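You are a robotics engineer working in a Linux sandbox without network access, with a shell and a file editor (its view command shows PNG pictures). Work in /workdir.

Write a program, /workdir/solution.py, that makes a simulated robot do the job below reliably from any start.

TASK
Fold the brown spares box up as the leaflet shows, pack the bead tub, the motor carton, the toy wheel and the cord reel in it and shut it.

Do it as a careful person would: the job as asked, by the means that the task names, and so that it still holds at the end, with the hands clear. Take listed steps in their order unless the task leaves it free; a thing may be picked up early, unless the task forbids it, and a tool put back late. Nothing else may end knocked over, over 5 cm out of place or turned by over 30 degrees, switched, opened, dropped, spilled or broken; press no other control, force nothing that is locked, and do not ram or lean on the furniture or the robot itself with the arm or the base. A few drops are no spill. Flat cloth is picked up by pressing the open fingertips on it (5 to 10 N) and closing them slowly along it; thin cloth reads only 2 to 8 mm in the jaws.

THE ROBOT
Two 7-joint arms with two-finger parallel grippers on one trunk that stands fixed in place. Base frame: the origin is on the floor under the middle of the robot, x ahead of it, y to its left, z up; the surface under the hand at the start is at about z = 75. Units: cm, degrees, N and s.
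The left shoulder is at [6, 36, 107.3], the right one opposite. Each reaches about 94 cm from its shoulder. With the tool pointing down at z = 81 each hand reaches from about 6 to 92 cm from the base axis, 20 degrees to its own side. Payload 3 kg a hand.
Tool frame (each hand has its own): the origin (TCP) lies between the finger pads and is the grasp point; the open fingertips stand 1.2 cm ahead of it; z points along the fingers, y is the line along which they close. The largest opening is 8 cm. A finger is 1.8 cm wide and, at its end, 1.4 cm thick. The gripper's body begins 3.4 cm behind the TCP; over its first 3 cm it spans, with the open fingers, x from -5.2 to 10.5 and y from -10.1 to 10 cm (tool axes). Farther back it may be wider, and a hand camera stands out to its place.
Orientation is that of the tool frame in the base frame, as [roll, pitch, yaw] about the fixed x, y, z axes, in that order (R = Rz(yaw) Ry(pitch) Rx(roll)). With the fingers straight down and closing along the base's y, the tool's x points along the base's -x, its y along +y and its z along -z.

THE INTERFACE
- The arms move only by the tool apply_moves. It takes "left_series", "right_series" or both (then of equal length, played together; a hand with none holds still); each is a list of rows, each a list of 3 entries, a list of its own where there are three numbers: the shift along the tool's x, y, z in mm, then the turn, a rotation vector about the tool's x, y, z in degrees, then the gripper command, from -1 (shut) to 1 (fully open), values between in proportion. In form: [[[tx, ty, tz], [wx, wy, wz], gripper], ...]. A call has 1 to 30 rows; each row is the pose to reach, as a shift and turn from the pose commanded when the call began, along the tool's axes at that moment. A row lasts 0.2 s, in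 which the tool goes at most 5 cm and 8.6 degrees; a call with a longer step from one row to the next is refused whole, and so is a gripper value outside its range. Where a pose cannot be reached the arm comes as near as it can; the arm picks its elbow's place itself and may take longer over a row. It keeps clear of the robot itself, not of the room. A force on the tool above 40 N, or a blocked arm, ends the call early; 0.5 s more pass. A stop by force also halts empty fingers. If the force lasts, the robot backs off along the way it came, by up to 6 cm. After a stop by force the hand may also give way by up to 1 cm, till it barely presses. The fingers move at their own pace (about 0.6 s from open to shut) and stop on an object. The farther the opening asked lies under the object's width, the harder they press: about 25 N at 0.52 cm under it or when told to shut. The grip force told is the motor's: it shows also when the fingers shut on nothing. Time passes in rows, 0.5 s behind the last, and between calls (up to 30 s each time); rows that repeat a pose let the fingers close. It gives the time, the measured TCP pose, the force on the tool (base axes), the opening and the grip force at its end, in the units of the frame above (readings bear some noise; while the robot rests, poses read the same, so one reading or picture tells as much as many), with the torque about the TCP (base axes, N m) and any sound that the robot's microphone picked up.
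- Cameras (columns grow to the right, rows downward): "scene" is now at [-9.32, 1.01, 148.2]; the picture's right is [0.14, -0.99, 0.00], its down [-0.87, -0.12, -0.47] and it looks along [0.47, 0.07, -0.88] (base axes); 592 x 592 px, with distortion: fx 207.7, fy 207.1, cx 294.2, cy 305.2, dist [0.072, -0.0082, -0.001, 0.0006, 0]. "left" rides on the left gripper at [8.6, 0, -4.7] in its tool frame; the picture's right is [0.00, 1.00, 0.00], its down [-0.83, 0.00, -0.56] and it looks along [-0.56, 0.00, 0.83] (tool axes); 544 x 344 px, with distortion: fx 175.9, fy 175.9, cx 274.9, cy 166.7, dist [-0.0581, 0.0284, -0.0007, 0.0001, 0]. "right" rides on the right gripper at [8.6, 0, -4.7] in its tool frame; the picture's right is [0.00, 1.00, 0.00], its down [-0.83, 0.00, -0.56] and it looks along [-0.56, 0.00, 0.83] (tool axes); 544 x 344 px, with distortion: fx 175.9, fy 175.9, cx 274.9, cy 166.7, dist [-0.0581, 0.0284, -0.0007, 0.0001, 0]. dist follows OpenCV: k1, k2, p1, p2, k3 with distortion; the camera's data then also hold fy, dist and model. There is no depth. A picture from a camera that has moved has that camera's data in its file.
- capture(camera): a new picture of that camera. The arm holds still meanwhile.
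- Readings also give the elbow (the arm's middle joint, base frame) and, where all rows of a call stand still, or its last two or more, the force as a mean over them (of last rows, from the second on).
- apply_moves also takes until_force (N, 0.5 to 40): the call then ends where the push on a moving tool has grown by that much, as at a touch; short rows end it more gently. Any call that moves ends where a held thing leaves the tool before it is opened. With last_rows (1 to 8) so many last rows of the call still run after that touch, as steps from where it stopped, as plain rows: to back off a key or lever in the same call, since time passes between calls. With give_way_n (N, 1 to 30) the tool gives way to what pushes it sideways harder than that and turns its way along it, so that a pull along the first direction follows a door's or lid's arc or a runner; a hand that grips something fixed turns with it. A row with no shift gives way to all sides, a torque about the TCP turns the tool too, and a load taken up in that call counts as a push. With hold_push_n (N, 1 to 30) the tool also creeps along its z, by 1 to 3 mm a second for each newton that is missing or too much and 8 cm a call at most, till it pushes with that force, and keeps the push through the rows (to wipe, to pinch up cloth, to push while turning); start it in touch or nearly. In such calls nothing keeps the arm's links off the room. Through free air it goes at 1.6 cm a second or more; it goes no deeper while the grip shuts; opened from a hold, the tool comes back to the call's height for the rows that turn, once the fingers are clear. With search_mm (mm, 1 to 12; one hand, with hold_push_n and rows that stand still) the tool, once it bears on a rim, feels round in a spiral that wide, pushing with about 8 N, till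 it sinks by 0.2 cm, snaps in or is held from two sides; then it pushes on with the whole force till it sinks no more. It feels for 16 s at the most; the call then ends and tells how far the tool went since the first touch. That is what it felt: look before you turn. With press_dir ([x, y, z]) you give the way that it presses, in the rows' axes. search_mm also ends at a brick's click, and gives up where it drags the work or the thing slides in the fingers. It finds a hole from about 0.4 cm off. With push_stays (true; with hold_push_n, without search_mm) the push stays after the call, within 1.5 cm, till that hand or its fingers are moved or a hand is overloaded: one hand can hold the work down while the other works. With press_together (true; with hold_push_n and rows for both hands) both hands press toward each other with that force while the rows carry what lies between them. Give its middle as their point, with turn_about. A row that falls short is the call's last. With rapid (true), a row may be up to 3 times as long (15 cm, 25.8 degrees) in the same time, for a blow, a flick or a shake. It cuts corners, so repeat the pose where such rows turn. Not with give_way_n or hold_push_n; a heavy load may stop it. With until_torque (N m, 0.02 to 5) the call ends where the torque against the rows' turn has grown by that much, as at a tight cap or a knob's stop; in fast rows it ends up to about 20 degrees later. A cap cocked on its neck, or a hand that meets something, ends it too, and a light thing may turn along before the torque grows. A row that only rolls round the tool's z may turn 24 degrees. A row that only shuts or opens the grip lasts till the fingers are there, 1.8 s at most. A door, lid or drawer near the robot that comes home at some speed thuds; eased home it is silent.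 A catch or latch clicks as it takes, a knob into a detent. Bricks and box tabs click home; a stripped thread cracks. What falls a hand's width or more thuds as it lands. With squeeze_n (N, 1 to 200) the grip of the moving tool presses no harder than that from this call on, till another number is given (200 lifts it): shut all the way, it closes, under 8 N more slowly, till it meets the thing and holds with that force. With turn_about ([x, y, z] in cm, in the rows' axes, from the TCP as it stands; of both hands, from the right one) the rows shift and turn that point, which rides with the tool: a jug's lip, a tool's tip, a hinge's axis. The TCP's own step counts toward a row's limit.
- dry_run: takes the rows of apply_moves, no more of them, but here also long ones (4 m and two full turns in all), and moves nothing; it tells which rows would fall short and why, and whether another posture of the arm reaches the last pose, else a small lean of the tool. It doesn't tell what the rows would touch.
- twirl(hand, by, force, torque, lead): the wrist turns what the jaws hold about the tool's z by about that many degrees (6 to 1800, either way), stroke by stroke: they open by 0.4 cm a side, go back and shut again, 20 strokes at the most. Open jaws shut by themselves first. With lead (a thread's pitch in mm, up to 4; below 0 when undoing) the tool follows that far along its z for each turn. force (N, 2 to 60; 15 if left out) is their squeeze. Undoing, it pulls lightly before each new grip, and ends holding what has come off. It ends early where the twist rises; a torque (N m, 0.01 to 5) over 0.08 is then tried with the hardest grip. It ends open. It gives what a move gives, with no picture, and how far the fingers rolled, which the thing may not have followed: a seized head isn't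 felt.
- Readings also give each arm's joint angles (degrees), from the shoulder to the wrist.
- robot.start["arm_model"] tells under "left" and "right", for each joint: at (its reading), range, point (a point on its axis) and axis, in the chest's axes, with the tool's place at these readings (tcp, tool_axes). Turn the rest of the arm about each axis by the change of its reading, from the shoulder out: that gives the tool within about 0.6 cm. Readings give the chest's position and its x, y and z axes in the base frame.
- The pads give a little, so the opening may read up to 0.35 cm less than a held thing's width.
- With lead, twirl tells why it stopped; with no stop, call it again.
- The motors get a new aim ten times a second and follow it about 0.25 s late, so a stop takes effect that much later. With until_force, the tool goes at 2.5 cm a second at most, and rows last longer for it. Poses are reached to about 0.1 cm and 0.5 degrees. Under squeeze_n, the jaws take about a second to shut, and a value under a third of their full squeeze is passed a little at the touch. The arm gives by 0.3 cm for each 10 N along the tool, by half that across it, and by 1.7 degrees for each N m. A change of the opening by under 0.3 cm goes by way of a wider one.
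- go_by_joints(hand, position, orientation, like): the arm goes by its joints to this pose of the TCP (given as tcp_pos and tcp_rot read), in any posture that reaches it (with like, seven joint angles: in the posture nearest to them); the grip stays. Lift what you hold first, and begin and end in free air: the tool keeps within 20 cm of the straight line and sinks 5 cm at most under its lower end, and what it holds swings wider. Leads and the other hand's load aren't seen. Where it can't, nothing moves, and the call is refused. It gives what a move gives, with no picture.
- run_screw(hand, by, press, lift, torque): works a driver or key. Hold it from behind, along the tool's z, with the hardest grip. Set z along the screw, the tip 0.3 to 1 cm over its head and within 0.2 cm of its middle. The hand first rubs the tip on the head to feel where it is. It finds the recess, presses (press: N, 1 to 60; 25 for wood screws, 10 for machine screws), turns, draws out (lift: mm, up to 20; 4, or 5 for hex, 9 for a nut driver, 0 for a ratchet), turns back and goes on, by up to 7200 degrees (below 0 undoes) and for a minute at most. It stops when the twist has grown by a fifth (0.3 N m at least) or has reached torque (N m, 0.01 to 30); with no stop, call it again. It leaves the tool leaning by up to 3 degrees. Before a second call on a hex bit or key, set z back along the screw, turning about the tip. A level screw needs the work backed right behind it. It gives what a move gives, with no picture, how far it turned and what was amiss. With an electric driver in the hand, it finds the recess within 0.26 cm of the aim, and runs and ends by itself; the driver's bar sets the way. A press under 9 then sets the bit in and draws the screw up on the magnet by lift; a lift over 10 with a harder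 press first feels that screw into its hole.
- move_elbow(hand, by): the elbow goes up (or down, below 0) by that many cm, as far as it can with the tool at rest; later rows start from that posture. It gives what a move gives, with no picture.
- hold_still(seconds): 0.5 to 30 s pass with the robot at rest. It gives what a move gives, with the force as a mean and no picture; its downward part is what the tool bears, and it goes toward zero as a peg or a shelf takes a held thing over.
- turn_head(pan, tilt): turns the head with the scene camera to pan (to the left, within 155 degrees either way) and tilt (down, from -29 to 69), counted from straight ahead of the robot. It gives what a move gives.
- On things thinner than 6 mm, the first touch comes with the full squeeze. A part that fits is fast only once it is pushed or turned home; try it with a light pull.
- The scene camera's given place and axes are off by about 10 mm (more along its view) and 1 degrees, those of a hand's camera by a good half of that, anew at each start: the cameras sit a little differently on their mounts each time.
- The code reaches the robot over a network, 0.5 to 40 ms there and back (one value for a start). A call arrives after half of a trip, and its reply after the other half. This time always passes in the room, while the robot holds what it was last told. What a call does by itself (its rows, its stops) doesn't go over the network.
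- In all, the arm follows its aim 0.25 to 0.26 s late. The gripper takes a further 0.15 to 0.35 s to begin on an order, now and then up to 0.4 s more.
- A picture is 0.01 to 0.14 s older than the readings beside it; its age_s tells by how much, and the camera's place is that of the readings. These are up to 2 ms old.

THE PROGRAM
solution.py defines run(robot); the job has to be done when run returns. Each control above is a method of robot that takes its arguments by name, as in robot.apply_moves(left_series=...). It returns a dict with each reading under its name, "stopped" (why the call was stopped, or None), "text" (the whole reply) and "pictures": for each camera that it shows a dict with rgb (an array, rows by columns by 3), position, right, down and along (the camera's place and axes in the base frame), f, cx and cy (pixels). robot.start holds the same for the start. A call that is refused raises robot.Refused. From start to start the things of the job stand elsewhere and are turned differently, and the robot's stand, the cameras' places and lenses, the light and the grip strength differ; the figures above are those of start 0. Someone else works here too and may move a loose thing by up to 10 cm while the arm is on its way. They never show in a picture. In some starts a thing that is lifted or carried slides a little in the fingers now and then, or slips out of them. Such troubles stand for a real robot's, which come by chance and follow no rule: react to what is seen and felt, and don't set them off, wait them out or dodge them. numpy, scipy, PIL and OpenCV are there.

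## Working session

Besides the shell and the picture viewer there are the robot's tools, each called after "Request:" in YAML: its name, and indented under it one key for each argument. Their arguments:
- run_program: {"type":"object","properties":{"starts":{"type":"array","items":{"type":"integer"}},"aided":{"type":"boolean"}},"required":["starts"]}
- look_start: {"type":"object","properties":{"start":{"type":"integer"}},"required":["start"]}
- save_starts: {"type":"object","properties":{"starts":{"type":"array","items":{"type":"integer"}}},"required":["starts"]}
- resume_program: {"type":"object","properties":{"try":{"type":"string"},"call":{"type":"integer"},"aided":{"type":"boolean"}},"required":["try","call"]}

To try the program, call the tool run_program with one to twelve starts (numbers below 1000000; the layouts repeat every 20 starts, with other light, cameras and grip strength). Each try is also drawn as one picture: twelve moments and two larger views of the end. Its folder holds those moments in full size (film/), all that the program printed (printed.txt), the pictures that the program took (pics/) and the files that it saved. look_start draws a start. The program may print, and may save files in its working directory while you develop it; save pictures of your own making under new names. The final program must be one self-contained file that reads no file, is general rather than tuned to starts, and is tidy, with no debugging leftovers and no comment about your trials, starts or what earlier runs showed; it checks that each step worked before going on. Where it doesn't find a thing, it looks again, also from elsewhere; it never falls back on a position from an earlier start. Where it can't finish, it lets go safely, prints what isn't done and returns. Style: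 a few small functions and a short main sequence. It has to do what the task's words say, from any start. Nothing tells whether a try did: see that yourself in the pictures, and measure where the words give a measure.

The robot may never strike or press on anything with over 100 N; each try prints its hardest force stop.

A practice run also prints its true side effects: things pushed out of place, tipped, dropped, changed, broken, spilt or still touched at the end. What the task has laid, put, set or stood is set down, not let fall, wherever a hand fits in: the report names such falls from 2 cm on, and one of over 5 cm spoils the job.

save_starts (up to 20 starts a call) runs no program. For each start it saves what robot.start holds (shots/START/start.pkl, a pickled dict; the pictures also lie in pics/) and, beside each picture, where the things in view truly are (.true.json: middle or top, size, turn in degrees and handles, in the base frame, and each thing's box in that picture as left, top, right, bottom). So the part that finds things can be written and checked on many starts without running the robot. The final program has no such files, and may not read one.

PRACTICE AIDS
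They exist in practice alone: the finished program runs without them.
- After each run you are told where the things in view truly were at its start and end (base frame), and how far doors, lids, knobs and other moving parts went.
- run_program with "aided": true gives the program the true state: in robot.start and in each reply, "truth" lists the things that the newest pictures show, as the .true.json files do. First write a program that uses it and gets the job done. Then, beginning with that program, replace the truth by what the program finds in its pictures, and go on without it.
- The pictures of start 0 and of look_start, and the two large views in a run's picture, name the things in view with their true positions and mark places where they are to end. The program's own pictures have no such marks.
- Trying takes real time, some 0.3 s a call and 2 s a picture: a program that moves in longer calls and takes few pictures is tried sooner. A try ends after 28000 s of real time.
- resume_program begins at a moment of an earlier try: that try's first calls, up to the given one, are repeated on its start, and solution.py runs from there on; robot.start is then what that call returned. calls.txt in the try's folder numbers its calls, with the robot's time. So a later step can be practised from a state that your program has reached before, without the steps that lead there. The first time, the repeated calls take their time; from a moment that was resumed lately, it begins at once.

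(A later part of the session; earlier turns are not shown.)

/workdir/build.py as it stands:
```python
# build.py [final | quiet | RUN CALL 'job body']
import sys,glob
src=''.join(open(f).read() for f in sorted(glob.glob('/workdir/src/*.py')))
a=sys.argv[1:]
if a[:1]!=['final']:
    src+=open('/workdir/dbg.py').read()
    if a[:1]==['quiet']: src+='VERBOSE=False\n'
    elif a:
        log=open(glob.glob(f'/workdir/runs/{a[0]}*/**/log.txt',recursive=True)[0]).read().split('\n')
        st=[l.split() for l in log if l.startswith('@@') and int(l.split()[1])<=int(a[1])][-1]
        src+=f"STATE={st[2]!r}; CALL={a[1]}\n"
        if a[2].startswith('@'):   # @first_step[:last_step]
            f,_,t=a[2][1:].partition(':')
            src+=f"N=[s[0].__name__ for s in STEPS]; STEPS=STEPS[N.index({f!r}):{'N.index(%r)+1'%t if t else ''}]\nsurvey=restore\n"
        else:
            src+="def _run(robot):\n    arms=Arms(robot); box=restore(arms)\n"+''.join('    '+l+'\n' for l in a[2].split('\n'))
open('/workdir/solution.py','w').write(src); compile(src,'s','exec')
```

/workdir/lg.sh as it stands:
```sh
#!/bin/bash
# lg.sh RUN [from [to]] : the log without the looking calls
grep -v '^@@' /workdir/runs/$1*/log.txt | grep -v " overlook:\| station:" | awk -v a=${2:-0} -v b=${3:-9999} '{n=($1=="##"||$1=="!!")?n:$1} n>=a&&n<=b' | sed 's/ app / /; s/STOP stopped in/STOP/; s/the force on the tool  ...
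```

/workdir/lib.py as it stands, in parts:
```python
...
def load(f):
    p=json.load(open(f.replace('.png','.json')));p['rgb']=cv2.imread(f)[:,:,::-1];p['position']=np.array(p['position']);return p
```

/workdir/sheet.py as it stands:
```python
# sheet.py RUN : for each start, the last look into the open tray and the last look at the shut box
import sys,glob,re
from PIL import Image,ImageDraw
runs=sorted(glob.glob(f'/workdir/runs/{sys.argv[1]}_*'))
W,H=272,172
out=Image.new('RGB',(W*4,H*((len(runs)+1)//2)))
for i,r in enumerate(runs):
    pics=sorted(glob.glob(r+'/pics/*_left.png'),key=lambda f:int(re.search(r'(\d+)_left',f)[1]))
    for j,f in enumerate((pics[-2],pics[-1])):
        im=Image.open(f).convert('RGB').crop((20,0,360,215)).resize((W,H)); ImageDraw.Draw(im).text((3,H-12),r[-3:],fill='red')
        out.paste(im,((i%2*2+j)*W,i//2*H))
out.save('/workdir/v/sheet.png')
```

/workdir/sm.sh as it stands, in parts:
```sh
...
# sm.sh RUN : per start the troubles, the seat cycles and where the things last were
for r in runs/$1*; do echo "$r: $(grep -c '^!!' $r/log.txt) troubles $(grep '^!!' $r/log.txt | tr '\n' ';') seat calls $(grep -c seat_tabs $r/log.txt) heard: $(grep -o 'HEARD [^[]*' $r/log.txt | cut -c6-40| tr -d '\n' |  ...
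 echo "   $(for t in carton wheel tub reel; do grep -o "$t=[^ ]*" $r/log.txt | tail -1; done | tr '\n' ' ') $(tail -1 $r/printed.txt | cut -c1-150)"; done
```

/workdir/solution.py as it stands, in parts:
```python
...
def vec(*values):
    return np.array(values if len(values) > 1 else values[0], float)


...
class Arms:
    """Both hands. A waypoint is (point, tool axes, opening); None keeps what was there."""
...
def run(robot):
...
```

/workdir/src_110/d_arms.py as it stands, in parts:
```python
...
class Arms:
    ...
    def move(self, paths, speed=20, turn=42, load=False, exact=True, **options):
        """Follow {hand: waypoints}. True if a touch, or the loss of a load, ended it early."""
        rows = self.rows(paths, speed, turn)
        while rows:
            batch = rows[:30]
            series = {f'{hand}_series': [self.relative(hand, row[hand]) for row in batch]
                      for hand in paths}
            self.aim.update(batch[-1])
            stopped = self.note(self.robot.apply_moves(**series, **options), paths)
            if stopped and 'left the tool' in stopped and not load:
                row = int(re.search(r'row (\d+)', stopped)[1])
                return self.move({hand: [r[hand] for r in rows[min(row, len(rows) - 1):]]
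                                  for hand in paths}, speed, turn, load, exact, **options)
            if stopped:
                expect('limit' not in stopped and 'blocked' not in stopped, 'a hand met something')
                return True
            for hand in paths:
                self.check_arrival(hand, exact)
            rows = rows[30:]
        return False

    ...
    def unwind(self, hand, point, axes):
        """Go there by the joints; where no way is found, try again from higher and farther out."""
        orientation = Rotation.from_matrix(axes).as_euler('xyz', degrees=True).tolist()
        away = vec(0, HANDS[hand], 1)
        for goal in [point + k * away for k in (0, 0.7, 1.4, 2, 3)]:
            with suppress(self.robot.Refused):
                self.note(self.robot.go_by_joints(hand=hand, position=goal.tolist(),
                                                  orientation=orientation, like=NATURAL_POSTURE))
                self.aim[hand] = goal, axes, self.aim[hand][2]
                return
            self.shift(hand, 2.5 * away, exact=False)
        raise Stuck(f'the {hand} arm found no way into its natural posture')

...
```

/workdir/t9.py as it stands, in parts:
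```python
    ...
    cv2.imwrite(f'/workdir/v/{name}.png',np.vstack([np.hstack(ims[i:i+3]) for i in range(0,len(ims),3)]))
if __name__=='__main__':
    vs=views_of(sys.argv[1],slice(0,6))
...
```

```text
truly, at the start (base frame, cm): brown spares box middle [64.6, 3.9, 75.1], turned -165.0 degrees; bead tub middle [60.3, 41.7, 76.3], turned 115.0 degrees; brown spares box inside top [64.7, 3.7, 75.3], turned -165.0 degrees; motor carton middle [68.7, 37.8, 76.3], turned 131.0 degrees; toy wheel middle [70.1, -40.3, 76.0], turned 99.0 degrees; cord reel middle [52.7, -32.8, 76.3], turned 135.0 degrees; brown spares box right lid wing middle [60.5, -19.6, 75.1], turned to 0.0 degrees (shut 90.0, open 0.0); brown spares box right back ear middle [56.6, -9.5, 75.1], turned to 0.0 degrees (shut 90.0, open 0.0); brown spares box right front ear middle [50.9, 11.2, 75.1], turned to -0.0 degrees (shut 90.0, open 0.0); brown spares box inner wall middle [60.1, 20.0, 75.1], turned to -0.0 degrees (shut 90.0, open 0.0); brown spares box wall top middle [60.9, 17.2, 75.1], turned to -0.0 degrees (shut 90.0, open 0.0); brown spares box front wall middle [61.7, 14.3, 75.1], turned to -0.0 degrees (shut 90.0, open 0.0); brown spares box lid middle [70.3, -16.5, 75.1], turned to 0.0 degrees (shut 90.0, open 0.0); brown spares box right side middle [53.7, 0.8, 75.1], turned to -0.0 degrees (shut 90.0, open 0.0); brown spares box back wall middle [67.5, -6.6, 75.1], turned to -0.0 degrees (shut 90.0, open 0.0); brown spares box lid flap middle [72.9, -26.0, 75.1], turned to 0.0 degrees (shut 90.0, open 0.0)
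truly, at the end (base frame, cm): brown spares box middle [60.2, -0.3, 75.1], turned -180.0 degrees; brown spares box wall top middle [60.2, 7.5, 80.5], turned to 76.9 degrees (shut 90.0, open 0.0); brown spares box inner wall middle [60.2, 7.2, 78.0], turned to 102.2 degrees (shut 90.0, open 0.0); brown spares box lid flap middle [60.2, 6.7, 78.1], turned to 86.8 degrees (shut 90.0, open 0.0); brown spares box front wall middle [60.2, 7.9, 77.8], turned to 89.6 degrees (shut 90.0, open 0.0); brown spares box right front ear middle [54.4, 7.5, 77.8], turned to 89.6 degrees (shut 90.0, open 0.0); brown spares box lid middle [60.2, -1.0, 80.4], turned to 93.0 degrees (shut 90.0, open 0.0); brown spares box right lid wing middle [52.3, -0.7, 78.3], turned to 98.8 degrees (shut 90.0, open 0.0); brown spares box right side middle [51.5, -0.3, 77.8], turned to 89.5 degrees (shut 90.0, open 0.0); brown spares box back wall middle [60.3, -8.6, 77.8], turned to 87.7 degrees (shut 90.0, open 0.0); brown spares box left side middle [68.9, -0.3, 77.8], turned to 89.4 degrees (shut 90.0, open 0.0); brown spares box right back ear middle [54.5, -8.2, 77.8], turned to 89.5 degrees (shut 90.0, open 0.0)
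truly, parts that move: brown spares box right lid wing turns from 90 (shut) to 0 (open) degrees: 0 at the start, 0 to 172 on the way, 98.8 at the end; brown spares box right back ear turns from 90 (shut) to 0 (open) degrees: 0 at the start, -22.4 to 149.9 on the way, 89.5 at the end; brown spares box right front ear turns from 90 (shut) to 0 (open) degrees: -0 at the start, -22.4 to 149.2 on the way, 89.6 at the end; brown spares box inner wall turns from 90 (shut) to 0 (open) degrees: -0 at the start, -0.3 to 124.1 on the way, 102.2 at the end; brown spares box wall top turns from 90 (shut) to 0 (open) degrees: -0 at the start, -0.1 to 79.9 on the way, 76.9 at the end; brown spares box front wall turns from 90 (shut) to 0 (open) degrees: -0 at the start, -0.9 to 90.6 on the way, 89.6 at the end; brown spares box lid turns from 90 (shut) to 0 (open) degrees: 0 at the start, -1.2 to 93 on the way, 93 at the end; brown spares box right side turns from 90 (shut) to 0 (open) degrees: -0 at the start, -0 to 144.2 on the way, 89.5 at the end

start 267: the program ran to its end; ended at 862 s after 509 calls; force stops 0; side effects: none; picture: runs/110_start267/film.png
truly, at the start (base frame, cm): brown spares box middle [66.9, 10.7, 75.1], turned 151.0 degrees; bead tub middle [56.2, 40.5, 76.3], turned 101.0 degrees; brown spares box inside top [66.8, 10.5, 75.3], turned 151.0 degrees; motor carton middle [68.2, 35.6, 76.3], turned -102.0 degrees; toy wheel middle [68.1, -34.4, 76.0], turned -16.0 degrees; cord reel middle [73.5, -24.9, 76.3], turned -109.0 degrees; brown spares box lid flap middle [51.8, -16.4, 75.1], turned to 0.0 degrees (shut 90.0, open 0.0); brown spares box right front ear middle [62.2, 25.6, 75.1], turned to -0.0 degrees (shut 90.0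, open 0.0); brown spares box left lid wing middle [65.3, -13.1, 75.1], turned to 0.0 degrees (shut 90.0, open 0.0); brown spares box right side middle [57.0, 16.2, 75.1], turned to -0.0 degrees (shut 90.0, open 0.0); brown spares box lid middle [56.6, -7.8, 75.1], turned to 0.0 degrees (shut 90.0, open 0.0); brown spares box right back ear middle [51.7, 6.8, 75.1], turned to 0.0 degrees (shut 90.0, open 0.0); brown spares box left back ear middle [71.5, -4.2, 75.1], turned to 0.0 degrees (shut 90.0, open 0.0); brown spares box right lid wing middle [47.5, -3.1, 75.1], turned to 0.0 degrees (shut 90.0, open 0.0); brown spares box back wall middle [61.6, 1.2, 75.1], turned to -0.0 degrees (shut 90.0, open 0.0); brown spares box front wall middle [72.1, 20.1, 75.1], turned to -0.0 degrees (shut 90.0, open 0.0)
truly, at the end (base frame, cm): brown spares box middle [60.4, -0.2, 75.1], turned 180.0 degrees; brown spares box wall top middle [60.4, 7.6, 80.5], turned to 77.5 degrees (shut 90.0, open 0.0); brown spares box lid flap middle [60.4, 6.8, 78.2], turned to 87.3 degrees (shut 90.0, open 0.0); brown spares box inner wall middle [60.4, 7.2, 78.0], turned to 101.5 degrees (shut 90.0, open 0.0); brown spares box front wall middle [60.4, 8.0, 77.8], turned to 89.6 degrees (shut 90.0, open 0.0); brown spares box right front ear middle [54.7, 7.6, 77.8], turned to 89.6 degrees (shut 90.0, open 0.0); brown spares box lid middle [60.4, -0.9, 80.4], turned to 92.5 degrees (shut 90.0, open 0.0); brown spares box right lid wing middle [52.5, -0.6, 78.4], turned to 98.7 degrees (shut 90.0, open 0.0); brown spares box right side middle [51.7, -0.2, 77.8], turned to 89.3 degrees (shut 90.0, open 0.0); brown spares box left side middle [69.1, -0.3, 77.8], turned to 89.3 degrees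 (shut 90.0, open 0.0); brown spares box back wall middle [60.4, -8.5, 77.8], turned to 87.7 degrees (shut 90.0, open 0.0); brown spares box right back ear middle [54.6, -8.0, 77.8], turned to 89.5 degrees (shut 90.0, open 0.0); leaflet middle [96.7, 13.3, 88.3], turned -105.0 degrees
truly, parts that move: brown spares box lid flap turns from 90 (shut) to 0 (open) degrees: 0 at the start, 0 to 110.9 on the way, 87.3 at the end; brown spares box right front ear turns from 90 (shut) to 0 (open) degrees: -0 at the start, -20.3 to 150.1 on the way, 89.6 at the end; brown spares box left lid wing turns from 90 (shut) to 0 (open) degrees: 0 at the start, 0 to 172 on the way, 99.1 at the end; brown spares box right side turns from 90 (shut) to 0 (open) degrees: -0 at the start, -0.5 to 143.5 on the way, 89.3 at the end; brown spares box lid turns from 90 (shut) to 0 (open) degrees: 0 at the start, -1.1 to 92.5 on the way, 92.5 at the end; brown spares box right back ear turns from 90 (shut) to 0 (open) degrees: 0 at the start, -20.3 to 150.6 on the way, 89.5 at the end; brown spares box left back ear turns from 90 (shut) to 0 (open) degrees: 0 at the start, -9.2 to 150.3 on the way, 89.8 at the end; brown spares box right lid wing turns from 90 (shut) to 0 (open) degrees: 0 at the start, 0 to 172 on the way, 98.7 at the end

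start 239: the program ran to its end; ended at 824 s after 486 calls; force stops 0; side effects: none; picture: runs/110_start239/film.png
truly, at the start (base frame, cm): brown spares box middle [43.0, 5.1, 75.1], turned 178.0 degrees; bead tub middle [36.4, 36.9, 76.3], turned -175.0 degrees; brown spares box inside top [43.0, 4.9, 75.3], turned 178.0 degrees; motor carton middle [49.3, 29.7, 76.3], turned 25.0 degrees; toy wheel middle [61.4, -30.0, 76.0], turned -68.0 degrees; cord reel middle [35.8, -35.2, 76.3], turned -31.0 degrees; brown spares box inner wall middle [43.4, 21.8, 75.1], turned to -0.0 degrees (shut 90.0, open 0.0); brown spares box left front ear middle [54.6, 15.5, 75.1], turned to -0.0 degrees (shut 90.0, open 0.0); brown spares box wall top middle [43.3, 18.9, 75.1], turned to -0.0 degrees (shut 90.0, open 0.0); brown spares box front wall middle [43.3, 15.9, 75.1], turned to -0.0 degrees (shut 90.0, open 0.0); leaflet middle [73.6, 10.3, 88.3], turned -100.0 degrees; brown spares box left lid wing middle [52.6, -16.7, 75.1], turned to 0.0 degrees (shut 90.0, open 0.0); brown spares box left back ear middle [54.0, -6.0, 75.1], turned to 0.0 degrees (shut 90.0, open 0.0); brown spares box left side middle [54.3, 4.7, 75.1], turned to -0.0 degrees (shut 90.0, open 0.0); brown spares box lid middle [42.4, -16.1, 75.1], turned to 0.0 degrees (shut 90.0, open 0.0); brown spares box right front ear middle [32.0, 16.1, 75.1], turned to -0.0 degrees (shut 90.0, open 0.0)
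truly, at the end (base frame, cm): brown spares box middle [40.3, 0.0, 75.1], turned -180.0 degrees; brown spares box wall top middle [40.3, 7.9, 80.5], turned to 80.7 degrees (shut 90.0, open 0.0); brown spares box inner wall middle [40.3, 7.5, 77.9], turned to 98.5 degrees (shut 90.0, open 0.0); brown spares box front wall middle [40.3, 8.2, 77.8], turned to 89.5 degrees (shut 90.0, open 0.0); brown spares box lid flap middle [40.3, 7.1, 77.9], turned to 86.4 degrees (shut 90.0, open 0.0); brown spares box right front ear middle [34.5, 7.8, 77.8], turned to 89.6 degrees (shut 90.0, open 0.0); brown spares box lid middle [40.3, -0.7, 80.3], turned to 93.4 degrees (shut 90.0, open 0.0); brown spares box right lid wing middle [32.4, -0.4, 78.3], turned to 98.5 degrees (shut 90.0, open 0.0); brown spares box right side middle [31.6, 0.0, 77.8], turned to 89.5 degrees (shut 90.0, open 0.0); brown spares box back wall middle [40.4, -8.2, 77.8], turned to 87.7 degrees (shut 90.0, open 0.0); brown spares box left side middle [49.0, 0.1, 77.8], turned to 89.5 degrees (shut 90.0, open 0.0); brown spares box right back ear middle [34.7, -7.8, 77.8], turned to 89.6 degrees (shut 90.0, open 0.0); leaflet middle [73.6, 10.3, 88.3], turned -100.0 degrees
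truly, parts that move: brown spares box inner wall turns from 90 (shut) to 0 (open) degrees: -0 at the start, -0.5 to 122.6 on the way, 98.5 at the end; brown spares box left front ear turns from 90 (shut) to 0 (open) degrees: -0 at the start, -6.7 to 149.7 on the way, 89.6 at the end; brown spares box wall top turns from 90 (shut) to 0 (open) degrees: -0 at the start, -0.2 to 82.6 on the way, 80.7 at the end; brown spares box front wall turns from 90 (shut) to 0 (open) degrees: -0 at the start, -1.4 to 90.5 on the way, 89.5 at the end; brown spares box left lid wing turns from 90 (shut) to 0 (open) degrees: 0 at the start, 0 to 172 on the way, 98.9 at the end; brown spares box left back ear turns from 90 (shut) to 0 (open) degrees: 0 at the start, -6.8 to 151.4 on the way, 89.8 at the end; brown spares box left side turns from 90 (shut) to 0 (open) degrees: -0 at the start, -0 to 139.4 on the way, 89.5 at the end; brown spares box lid turns from 90 (shut) to 0 (open) degrees: 0 at the start, -1.3 to 93.4 on the way, 93.4 at the end
```

```bash
cd /workdir; python3 sheet.py 110; python3 - <<'EOF'
import glob,re
for r in ('110_start221','110_start276','110_start253'):
    L=[l.split() for l in open(f'runs/{r}/calls.txt')]
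    s=''.join({'apply_moves':'a','go_by_joints':'J','capture':'c','hold_still':'H'}[l[-1]] for l in L)
    print(r,len(s)); print(' '.join(re.sub(r'a+',lambda m:str(len(m[0])),p) or '-' for p in s.split('JJcc')))
EOF
sed -n 285,387p runs/110_start221/calls.txt | tr '\n' ';' | sed 's/apply_moves/a/g; s/go_by_joints/J/g; s/capture/c/g; s/ s / /g'; ls runs/110_start221/pics | tail -12 | tr '\n' ' '
```

```text
110_start221 387
2 2 1cc2 2c1c7c3 2c1c7c3 2c1c7c3 2c1c7c3 2 14 9 7H3 4H6 7H7H5 7H7H5 12 6H18 8H6 14 1J6 1JJ9H13 1JJ10 1JJ10 2 5
110_start276 488
2 2 1cc2 2c1c7c3 2c1c7c3 2c1c7c3 2c1c7c3 2 14 9 7H3 4H6 7H7H5 7H7H5 12 6H18 8H6 14 1J6 1JJ9H7H5 2 2 2c1c7c3 2 2c1c7c3 2 2c1c7c3 2 2c1c7c3 2 1J6 1JJ11 -
110_start253 488
2 2 1cc2 2c1c7c3 2c1c7c3 2c1c7c3 2c1c7c3 2 14 9 7H3 4H6 7H7H5 7H7H5 12 6H18 8H6 14 1J6 1JJ9H7H5 2 2 2c1c7c3 2 2c1c7c3 2 2c1c7c3 2 2c1c7c3 2 1J6 1JJ11 -
285 511.5 a;286 513.2 a;287 515.1 a;288 519.7 a;289 522.6 a;290 525.3 a;291 528.2 a;292 529.5 a;293 530.9 a;294 531.8 a;295 533.5 a;296 534.9 a;297 536.1 J;298 537.2 J;299 537.2 c;300 537.3 c;301 539.4 a;302 540.6 J;303 545.0 a;304 546.1 a;305 551.2 a;306 552.3 a;307 553.8 a;308 556.3 a;309 557.1 J;310 559.0 J;311 559.0 c;312 559.0 c;313 560.7 a;314 561.8 J;315 562.9 J;316 565.4 a;317 566.4 a;318 570.9 a;319 572.6 a;320 578.8 a;321 581.1 a;322 583.0 a;323 586.9 a;324 589.6 a;325 591.6 hold_still;326 593.8 a;327 600.4 a;328 603.2 a;329 605.6 a;330 610.0 a;331 612.8 a;332 613.9 a;333 615.6 a;334 616.9 a;335 618.6 a;336 619.8 a;337 620.5 a;338 622.1 a;339 624.7 J;340 627.3 J;341 627.3 c;342 627.3 c;343 630.8 a;344 632.4 J;345 633.1 J;346 635.9 a;347 636.8 a;348 641.3 a;349 642.6 a;350 644.1 a;351 645.2 a;352 647.0 a;353 648.1 a;354 648.8 a;355 650.5 a;356 652.4 J;357 654.5 J;358 654.5 c;359 654.5 c;360 656.0 a;361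 656.7 J;362 657.4 J;363 660.1 a;364 661.2 a;365 665.7 a;366 667.0 a;367 668.8 a;368 669.9 a;369 671.4 a;370 672.5 a;371 673.2 a;372 674.8 a;373 676.7 J;374 678.8 J;375 678.8 c;376 678.8 c;377 680.0 a;378 680.8 a;379 681.7 J;380 682.5 J;381 682.5 c;382 682.5 c;383 683.6 a;384 685.4 a;385 686.1 a;386 687.8 a;387 688.5 a;406_left.json 406_left.png 407_right.json 407_right.png 423_left.json 423_left.png 424_right.json 424_right.png 430_left.json 430_left.png 431_right.json 431_right.png 
```

View /workdir/v/sheet.png

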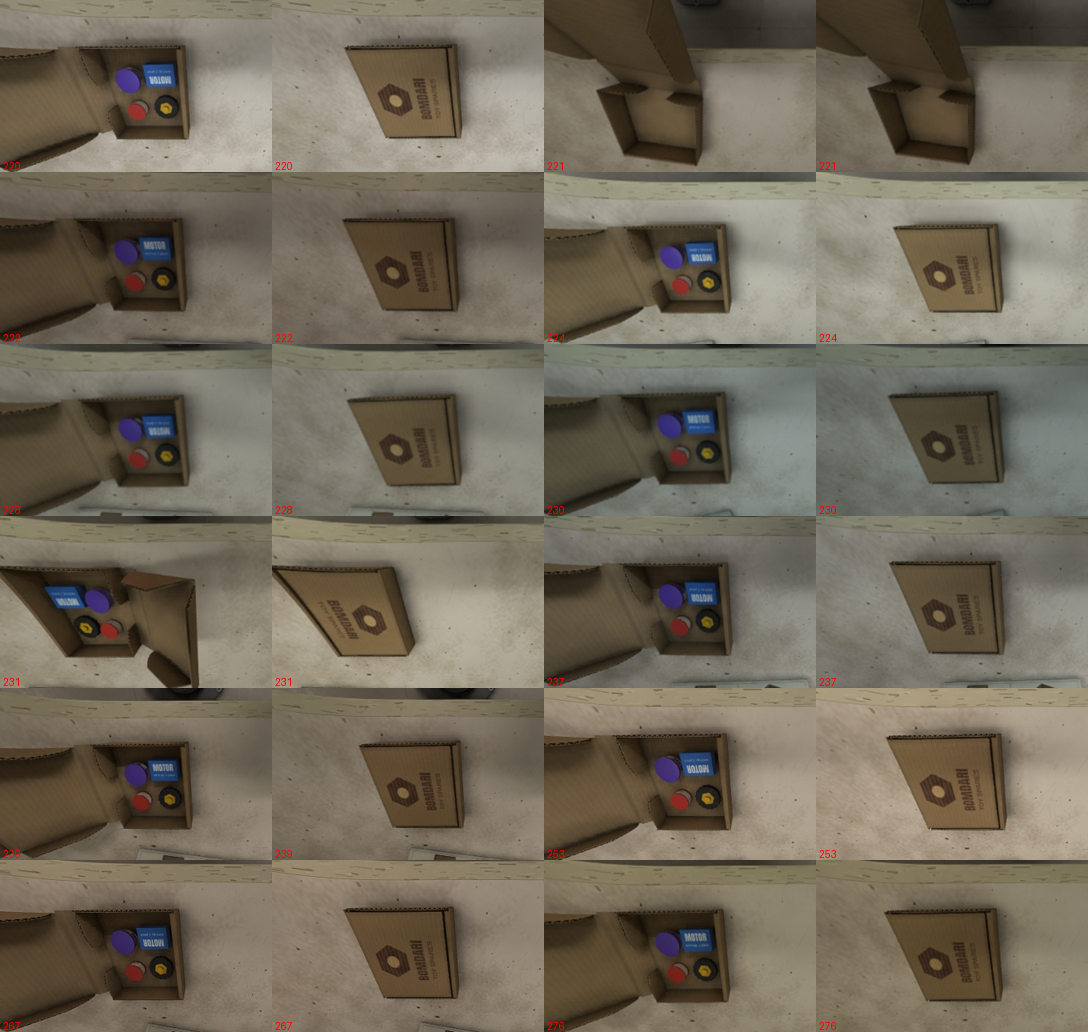

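```bash
cd /workdir && cat > offline.py <<'EOF'
# offline.py RUN : go through the program on a run's recorded pictures, and save its state after every look (log.txt with @@ lines)
import sys,glob,json,re,pickle,base64
from PIL import Image
run_dir=glob.glob(f'/workdir/runs/{sys.argv[1]}*')[0]
exec(open(run_dir+'/solution.py').read())
pics=sorted((f for f in glob.glob(run_dir+'/pics/*.png') if not f.split('/')[-1].startswith('000') and 'scene' not in f),key=lambda f:int(f.split('/')[-1].split('_')[0]))
caps=[int(l.split()[0]) for l in open(run_dir+'/calls.txt') if 'capture' in l]
print(len(pics),len(caps)); print(open(pics[0][:-3]+'json').read()[:600])
S=pickle.load(open('/workdir/shots/0/start.pkl','rb'))
print({k:type(v).__name__ for k,v in S['pictures']['left'].items()})
EOF
python3 offline.py 110_start221; grep -n "class View" -A32 src/b_vision.py; grep -n "def borne_out" -A16 src/b_vision.py
```

```text
60 60
{"position": [29.34, 21.97, 116.76], "right": [0.0001, 1.0, 0.0001], "down": [0.8266, -0.0002, 0.5628], "along": [0.5628, 0.0, -0.8266], "f": 175.9, "cx": 274.9, "cy": 166.7, "fy": 175.9, "dist": [-0.0581, 0.0284, -0.0007, 0.0001, 0], "model": "radial", "age_s": 0.041}
{'position': 'ndarray', 'right': 'ndarray', 'down': 'ndarray', 'along': 'ndarray', 'f': 'float', 'cx': 'float', 'cy': 'float', 'fy': 'float', 'dist': 'ndarray', 'model': 'str', 'age_s': 'float', 'rgb': 'ndarray'}
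4:class View:
5-    """A hand camera's picture, with its colours relative to the bench."""
6-
7-    def __init__(self, picture, hand, bench_tint=None):
8-        self.hand, self.picture = hand, picture
9-        self.rgb = picture['rgb'].astype(np.float32)
10-        self.mount = np.zeros(6)
11-        logs = np.log(cv2.GaussianBlur(self.rgb, (0, 0), 0.8) + 4)
12-        tint = logs[..., :1] - logs[..., 1:]
13-        if bench_tint is None:
14-            grid = np.mgrid[48:72:1, 0:45:1, 0:1].reshape(3, -1).T * (1, HANDS[hand], 1)
15-            pixels = self.project(grid + BENCH * UP)
16-            light = sample(logs, pixels).sum(-1)
17-            bench_tint = np.median(sample(tint, pixels)[light > np.percentile(light, 70)], axis=0)
18-        self.bench_tint = bench_tint
19-        self.red_green, self.red_blue = np.moveaxis(tint - bench_tint, -1, 0)
20-        self.brown = (np.clip((self.red_blue - 0.1) / 0.12, 0, 1) * (self.red_blue < 0.7)
21-                      * np.clip((self.red_green - 0.02) / 0.04, 0, 1))
22-
23-    def project(self, points, mount=None):
24-        """Pixels of base-frame points; mount is the camera's shift and turn on its bracket."""
25-        p, mount = self.picture, self.mount if mount is None else mount
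26-        local = (points - p['position']) @ vec(p['right'], p['down'], p['along']).T - mount[:3]
27-        local = local @ Rotation.from_rotvec(mount[3:], degrees=True).as_matrix()
28-        x, y = np.moveaxis(np.clip(local[..., :2] / np.maximum(local[..., 2:], 1), -2, 2), -1, 0)
29-        k1, k2, p1, p2, k3 = p['dist']
30-        r = x * x + y * y
31-        gain = 1 + r * (k1 + r * (k2 + r * k3))
32-        return np.stack([p['cx'] + p['f'] * (x * gain + 2 * p1 * x * y + p2 * (r + 2 * x * x)),
33-                         p['cy'] + p['fy'] * (y * gain + p1 * (r + 2 * y * y) + 2 * p2 * x * y)], -1)
34-
35-    def shows(self, pixels, margin=0):
36-        size = vec(self.brown.shape[::-1])
155:def borne_out(views, box, name, former):
156-    """False if the pictures show that panel at its former angle rather than as the box has it."""
157-    votes = []
158-    for view in views:
159-        now, before = (silhouette(view, b, 1) for b in (box, box.folded({name: former})))
160-        votes.extend(((view.brown > 0.5) == now)[now != before])
161-    return abs(box.folds[name] - former) < 25 or len(votes) < 30 or np.mean(votes) > 0.6
162-
163-
164-def find_blank(views, side):
165-    """The flat blank, anywhere on the bench before the robot, supposing its lid to that side."""
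166-    rough = search(views, Box(56, 0, 0, side), 27, 3, np.arange(-90, 91, 10))
167-    return search(views, rough, 3, 1, np.arange(-8, 9, 4))
168-
169-
```

```bash
cd /workdir && cat > offline.py <<'EOF'
# offline.py RUN LAST_CALL : go through the program on a run's recorded pictures; saves its state after every look (log.txt with @@ lines)
import sys,glob,json,re,pickle,base64
from PIL import Image
run_dir=glob.glob(f'/workdir/runs/{sys.argv[1]}*')[0]
exec(open(run_dir+'/solution.py').read())
np.set_printoptions(precision=2,suppress=True,linewidth=200)
pics=sorted((f for f in glob.glob(run_dir+'/pics/*.png') if not f.split('/')[-1].startswith('000') and 'scene' not in f),key=lambda f:int(f.split('/')[-1].split('_')[0]))
caps=[int(l.split()[0]) for l in open(run_dir+'/calls.txt') if 'capture' in l]
class Done(Exception): pass
def load(f):
    p=json.load(open(f[:-3]+'json')); p={k:np.array(v) if isinstance(v,list) else v for k,v in p.items()}; p['rgb']=np.array(Image.open(f).convert('RGB')); return p
class Fake:
    Refused=KeyError; i=0; start=pickle.load(open('/workdir/shots/0/start.pkl','rb'))
    def capture(s,camera):
        if caps[s.i]>int(sys.argv[2]): raise Done
        f=pics[s.i]; s.i+=1; assert camera in f,(camera,f); return {'pictures':{camera:load(f)}}
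    def __getattr__(s,n): return lambda **k: {'text':'heard: click click\n','stopped':None}
_pose=Arms.pose
Arms.pose=lambda s,h: s.aim[h][:2] if 'aim' in s.__dict__ else _pose(s,h)
Arms.check_arrival=lambda *a:None
expect=lambda *a:None; holds=lambda *a:True
R=Fake(); out=[]; _locate=locate
def locate(arms,*a,**k):
    r=_locate(arms,*a,**k); b=r[0]; n=caps[R.i-1]
    print(n,vec(b.x,b.y,b.yaw),{str(k).replace(' ',''):round(v) for k,v in b.folds.items() if abs(v)>3} if n>int(sys.argv[2])-45 else '')
    out.append('@@ %d '%n+base64.b64encode(pickle.dumps((b.x,b.y,b.yaw,b.side,b.folds,arms.tints,arms.mounts,arms.bench_edge))).decode()); return r
if __name__=='__main__':
    try: run(R)
    except Done: pass
    open(run_dir+'/log.txt','w').write('\n'.join(out)+'\n')
EOF
time python3 offline.py 110_start221 342; python3 - <<'EOF'
from PIL import Image
import glob
fs=sorted(glob.glob('/workdir/runs/110_start221/pics/*_*.png'),key=lambda f:int(f.split('/')[-1].split('_')[0]))
fs=[f for f in fs if 'scene' not in f][-10:-6]
print(fs)
o=Image.new('RGB',(1088,688))
for i,f in enumerate(fs): o.paste(Image.open(f),(i%2*544,i//2*344))
o.save('/workdir/v/w.png')
EOF
```

```text
107 [58.45  2.73 12.53] 
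125 [50.81  5.45  0.05] 
138 [50.92  5.28  0.83] 
153 [51.45  5.27  0.97] 
168 [58.48  5.35  1.14] 
193 [58.48  5.31  1.18] 
218 [58.37  5.19  0.72] 
234 [58.33  5.31  0.83] 
263 [58.29  5.36  0.87] 
282 [58.44  5.29  0.85] 
300 [58.47  5.24  0.35] {'front': 90, 'top': 80, 'inner': 100, 'back': 40, 'lid': 7, 'flap': 70, "('side',1)": 90, "('ear',1,1)": 88, "('ear',1,-1)": 86, "('side',-1)": 90, "('ear',-1,1)": 89, "('ear',-1,-1)": 89}
312 [ 51.23  -0.03 -89.74] {'front': 93, 'top': 80, 'inner': 100, 'back': 39, 'lid': 7, 'flap': 70, "('side',1)": 90, "('ear',1,1)": 88, "('ear',1,-1)": 86, "('side',-1)": 90, "('ear',-1,1)": 89, "('ear',-1,-1)": 89}
342 [  54.81    7.13 -103.09] {'front': 92, 'top': 80, 'inner': 100, 'back': 41, 'lid': 8, 'flap': 70, "('side',1)": 90, "('wing',1)": 103, "('ear',1,1)": 88, "('ear',1,-1)": 86, "('side',-1)": 90, "('wing',-1)": 54, "('ear',-1,1)": 89, "('ear',-1,-1)": 89}
['/workdir/runs/110_start221/pics/356_left.png', '/workdir/runs/110_start221/pics/357_right.png', '/workdir/runs/110_start221/pics/388_left.png', '/workdir/runs/110_start221/pics/389_right.png']
real	0m13.589s
user	0m15.646s
sys	0m0.395s
```

View /workdir/v/w.png

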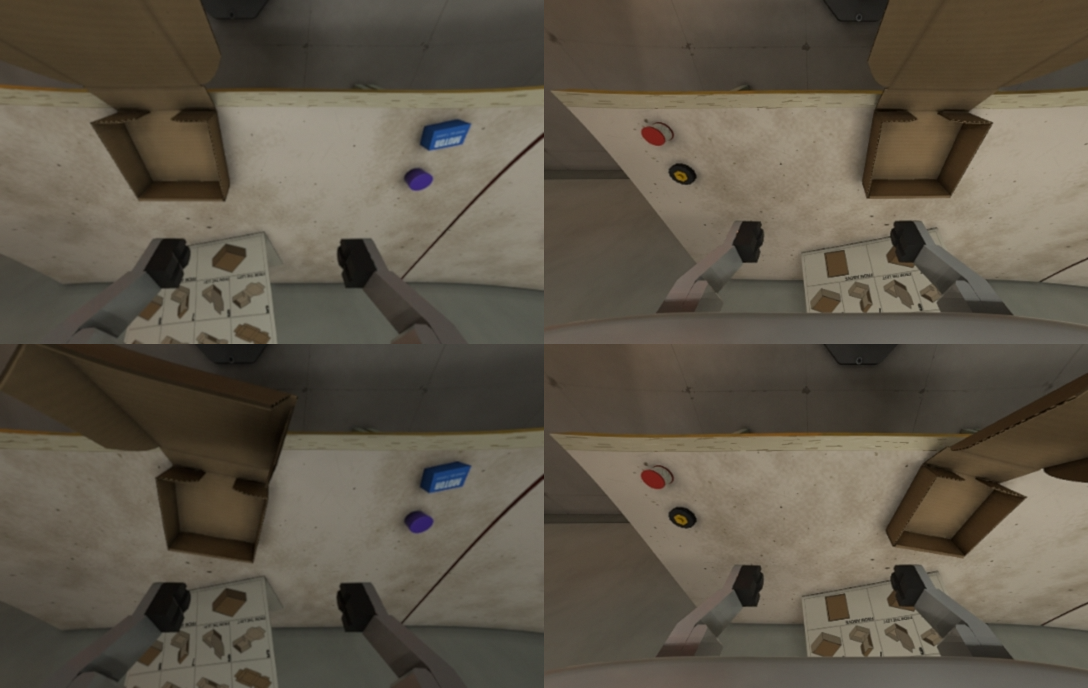

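```bash
cd /workdir && python3 build.py 110_start221 326 'arms.aim["left"]=jaws(box,1,-4.4,1.6,2); arms.aim["right"]=(*wing(box,-1,28,1.6)[:2],0)
print(arms.pose("left")[0]-arms.aim["left"][0],arms.pose("right")[0]-arms.aim["right"][0],LOG.state())
with suppress(Stuck): fold_wing(arms,box,"right",-1)
arms.look()'; W=230 ./lg.sh 106_start200 | grep -A22 "STEP fold_wings"
```

```text
## STEP fold_wings from 310
## vote- (wing,1):4467/0.01
## vote- (wing,-1):4926/0.01
312 unwind:463 go_ L[24. 10. 26.]f1w8.01 [20,-32,1,160,0,53,20]
313 unwind:463 go_ R[-24. 10.1 26.1]f1w7.99 [19,-32,1,159,1,53,20]
314 fold_wings:928 L[11.6 19.1 10.6]f2w8.01 R[-11.6 19.1 10.5]f1w7.99 [34,10,-12,154,68,70,-15] [32,10,-12,154,67,70,-15]
315 fold_wings:929 L[11.6 20.5 9. ]f1w8.01 R[-11.7 20.4 9. ]f1w7.99 [35,8,-11,158,74,63,-23] [34,8,-10,158,73,63,-24]
316 fold_wings:930 L[ 9.6 18.6 10.9]f9w0.28 R[-9.4 18.6 10.9]f8w0.25 BW=36 LID=5 LW=43 RW=46 box=[48.7,0.2,75.3],92,1 [36,7,-10,155,73,63,-18] [34,7,-9,155,72,63,-19]
317 fold_wings:933 L[ 9.8 17.8 11.7]f6w0.28 R[-9.8 17.8 11.7]f7w0.25 BW=40 LW=27 RW=29 box=[48.8,0.0,75.3],91,1 [31,10,-11,157,84,74,-26] [29,10,-11,157,83,74,-26]
318 fold_wing:910 L[ 9.4 17.4 12. ]f5w0.28 RW=52 box=[48.7,0.1,75.3],92,1 [35,8,-10,150,64,67,-9]
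319 fold_wing:911 L[13.7 13.7 15.4]f1w3.37 LW=25 box=[48.6,0.3,75.3],92,1 [30,4,-15,148,55,74,-5]
320 fold_wing:912 L[14.4 19.7 9.9]f1w4.17 LID=7 box=[48.6,0.4,75.4],92,1 [20,27,-16,163,97,100,-51]
321 fold_wing:913 L[ 7. 18.3 11.4]f4w3.60 RW=134 box=[48.7,0.2,75.3],92,1 [26,22,-6,162,112,95,-45]
322 fold_wing:915 L[ 7. 18.3 11.2]f1w0.52 LW=27 RW=172 box=[48.9,0.0,75.3],91,1 [26,23,-6,162,112,95,-46]
323 fold_wing:918 hol 
324 fold_wing:919 L[ 5. 17.9 11.6]f1w2.02 RW=157 WT=78.8 box=[48.7,0.1,75.3],91,1 [27,22,-4,160,115,93,-44]
325 fold_wing:910 R[-9.2 17.5 12. ]f1w0.25 LW=49 [35,8,-10,150,64,67,-9]
326 fold_wing:911 R[-13.5 13.8 15.4]f0w3.36 BW=42 box=[48.7,0.2,75.3],91,1 [30,5,-15,147,54,74,-5]
327 fold_wing:912 R[-14.4 19.8 9.9]f1w4.17 box=[48.7,0.3,75.2],91,0 [20,26,-16,163,96,99,-51]
328 fold_wing:913 R[-7.1 18.2 11.4]f4w3.60 LW=133 box=[48.6,0.3,75.2],91,0 [25,22,-6,161,110,95,-45]
329 fold_wing:915 R[-7. 18.4 11.1]f4w0.49 LW=172 box=[48.7,0.2,75.3],90,1 [25,23,-6,161,111,95,-46]
330 fold_wing:918 hol 
331 fold_wing:919 R[-5.1 17.7 11.6]f3w2.03 LW=157 box=[48.7,0.2,75.3],91,1 [26,22,-4,160,114,94,-44]
```

Request:
resume_program:
  try: "110_start221"
  call: 326
  aided: true

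```text
start 221: the program ran to its end; ended at 619 s after 12 calls; force stops 0; side effects: spares lid is still touched; spares right dust is still touched; spares left dust is still touched; picture: runs/111_start221/film.png
truly, at the start (base frame, cm): brown spares box middle [58.5, 2.8, 75.1], turned -167.0 degrees; bead tub middle [57.1, 37.4, 76.3], turned 128.0 degrees; brown spares box inside top [58.5, 2.6, 75.3], turned -167.0 degrees; motor carton middle [52.3, 29.3, 76.3], turned -76.0 degrees; toy wheel middle [57.1, -35.9, 76.0], turned -91.0 degrees; cord reel middle [44.0, -15.3, 76.3], turned -11.0 degrees; brown spares box right lid wing middle [53.1, -20.4, 75.1], turned to 0.0 degrees (shut 90.0, open 0.0); brown spares box inner wall middle [54.8, 19.2, 75.1], turned to -0.0 degrees (shut 90.0, open 0.0); brown spares box wall top middle [55.5, 16.3, 75.1], turned to -0.0 degrees (shut 90.0, open 0.0); brown spares box front wall middle [56.1, 13.4, 75.1], turned to -0.0 degrees (shut 90.0, open 0.0); brown spares box lid middle [63.1, -17.8, 75.1], turned to 0.0 degrees (shut 90.0, open 0.0); brown spares box right back ear middle [49.8, -10.2, 75.1], turned to 0.0 degrees (shut 90.0, open 0.0); brown spares box right front ear middle [45.1, 10.8, 75.1], turned to -0.0 degrees (shut 90.0, open 0.0); brown spares box lid flap middle [65.2, -27.4, 75.1], turned to 0.0 degrees (shut 90.0, open 0.0); brown spares box back wall middle [60.8, -7.8, 75.1], turned to -0.0 degrees (shut 90.0, open 0.0); brown spares box left front ear middle [67.1, 15.7, 75.1], turned to -0.0 degrees (shut 90.0, open 0.0)
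truly, at the end (base frame, cm): brown spares box middle [51.7, 0.2, 75.2], turned 90.0 degrees; bead tub middle [57.1, 49.0, 76.3], turned 128.0 degrees; brown spares box inside top [51.5, 0.2, 75.4], turned 90.0 degrees; motor carton middle [47.0, 49.0, 76.3], turned -76.0 degrees; toy wheel middle [56.9, -49.0, 76.0], turned -91.0 degrees; cord reel middle [47.0, -49.0, 76.3], turned -11.0 degrees; brown spares box left lid wing middle [34.6, -6.1, 85.1], turned to 156.7 degrees (shut 90.0, open 0.0); brown spares box right lid wing middle [34.7, 6.6, 85.2], turned to 153.2 degrees (shut 90.0, open 0.0); brown spares box lid middle [34.3, 0.3, 84.3], turned to 7.0 degrees (shut 90.0, open 0.0); brown spares box lid flap middle [29.4, 0.3, 92.1], turned to 51.3 degrees (shut 90.0, open 0.0); brown spares box back wall middle [41.5, 0.2, 77.0], turned to 39.9 degrees (shut 90.0, open 0.0); brown spares box right back ear middle [43.8, 6.0, 77.9], turned to 88.5 degrees (shut 90.0, open 0.0); brown spares box left back ear middle [43.7, -5.6, 78.0], turned to 87.8 degrees (shut 90.0, open 0.0); brown spares box right side middle [51.7, 8.9, 77.9], turned to 89.1 degrees (shut 90.0, open 0.0); brown spares box left side middle [51.6, -8.5, 77.9], turned to 88.7 degrees (shut 90.0, open 0.0); brown spares box wall top middle [59.6, 0.1, 80.5], turned to 78.9 degrees (shut 90.0, open 0.0)
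truly, parts that move: brown spares box right lid wing turns from 90 (shut) to 0 (open) degrees: 0 at the start, 0 to 172 on the way, 153.2 at the end; brown spares box inner wall turns from 90 (shut) to 0 (open) degrees: -0 at the start, -0 to 124.2 on the way, 100.1 at the end; brown spares box wall top turns from 90 (shut) to 0 (open) degrees: -0 at the start, -0.2 to 79.7 on the way, 78.9 at the end; brown spares box front wall turns from 90 (shut) to 0 (open) degrees: -0 at the start, -1.5 to 90.5 on the way, 89.6 at the end; brown spares box lid turns from 90 (shut) to 0 (open) degrees: 0 at the start, -1.2 to 20.7 on the way, 7 at the end; brown spares box right back ear turns from 90 (shut) to 0 (open) degrees: 0 at the start, -17.2 to 151.2 on the way, 88.5 at the end; brown spares box right front ear turns from 90 (shut) to 0 (open) degrees: -0 at the start, -17.3 to 149.2 on the way, 89.6 at the end; brown spares box lid flap turns from 90 (shut) to 0 (open) degrees: 0 at the start, 0 to 101.9 on the way, 51.3 at the end
[ 0.1 -0.   0. ] [ 0.1 -0.1  0. ] BW=41 FL=51 LBE=88 LID=5 LS=89 LW=26 RBE=89 RS=89 RW=156 WT=79.0 box=[51.6,-0.1,75.4],91,1 carton=[47.0,49.0,76.3],0 reel=[47.0,-49.0,76.3],0 tub=[57.1,49.0,76.3],0 wheel=[56.9,-49.0,76.0],0
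```

```bash
cd /workdir; W=260 ./lg.sh 111_start221; diff -r src src_110 && echo same; wc -l solution.py
```

```text
327 fold_wing:910 R[-9.3 17.5 11.8]f1w0.27 LW=48 RW=142 WT=78.9 box=[51.5,0.1,75.3],92,1 [31,11,-8,146,62,69,-8]
328 fold_wing:911 R[-13.6 13.9 15.5]f1w3.34 LFE=90 RW=156 box=[51.7,0.2,75.4],91,1 [26,8,-12,143,53,75,-5]
329 fold_wing:912 R[-14.5 19.7 9.9]f1w4.18 box=[51.6,0.3,75.3],92,1 [16,26,-13,160,95,97,-48]
330 fold_wing:913 R[-9. 18.1 11.3]f4w3.61 LW=83 box=[51.8,1.3,75.4],94,2 STOP row 16 (left hand): the held thing left the tool; the commanded pose is now the measured one [19,24,-6,158,105,95,-44]
331 fold_wing:913 R[-6.8 18.3 11.4]f3w3.63 LW=134 box=[51.4,0.4,75.2],90,0 [21,23,-4,158,109,93,-43]
332 fold_wing:915 R[-6.7 18.3 11.3]f2w0.52 LID=7 LW=172 RW=154 box=[51.6,0.4,75.4],91,1 STOP row 2 (left hand): the held thing left the tool; the commanded pose is now the measured one [21,23,-4,158,109,93,-43]
333 fold_wing:915 R[-6.8 18.4 11.1]f3w0.52 RW=157 box=[51.6,0.3,75.2],90,1 [21,24,-4,158,109,93,-44]
334 fold_wing:918 hol 
335 fold_wing:919 R[-7. 18.1 11.4]f2w2.03 LW=138 RW=153 box=[51.5,0.3,75.3],89,1 STOP row 3 (left hand): the held thing left the tool; the commanded pose is now the measured one [21,23,-4,158,108,93,-43]
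336 fold_wing:919 R[-4.9 18. 11.6]f1w2.03 LW=157 box=[51.7,0.2,75.2],90,0 [22,23,-1,157,112,92,-42]
337 _run:1319 cap 
338 _run:1319 cap 
same
1319 solution.py
```

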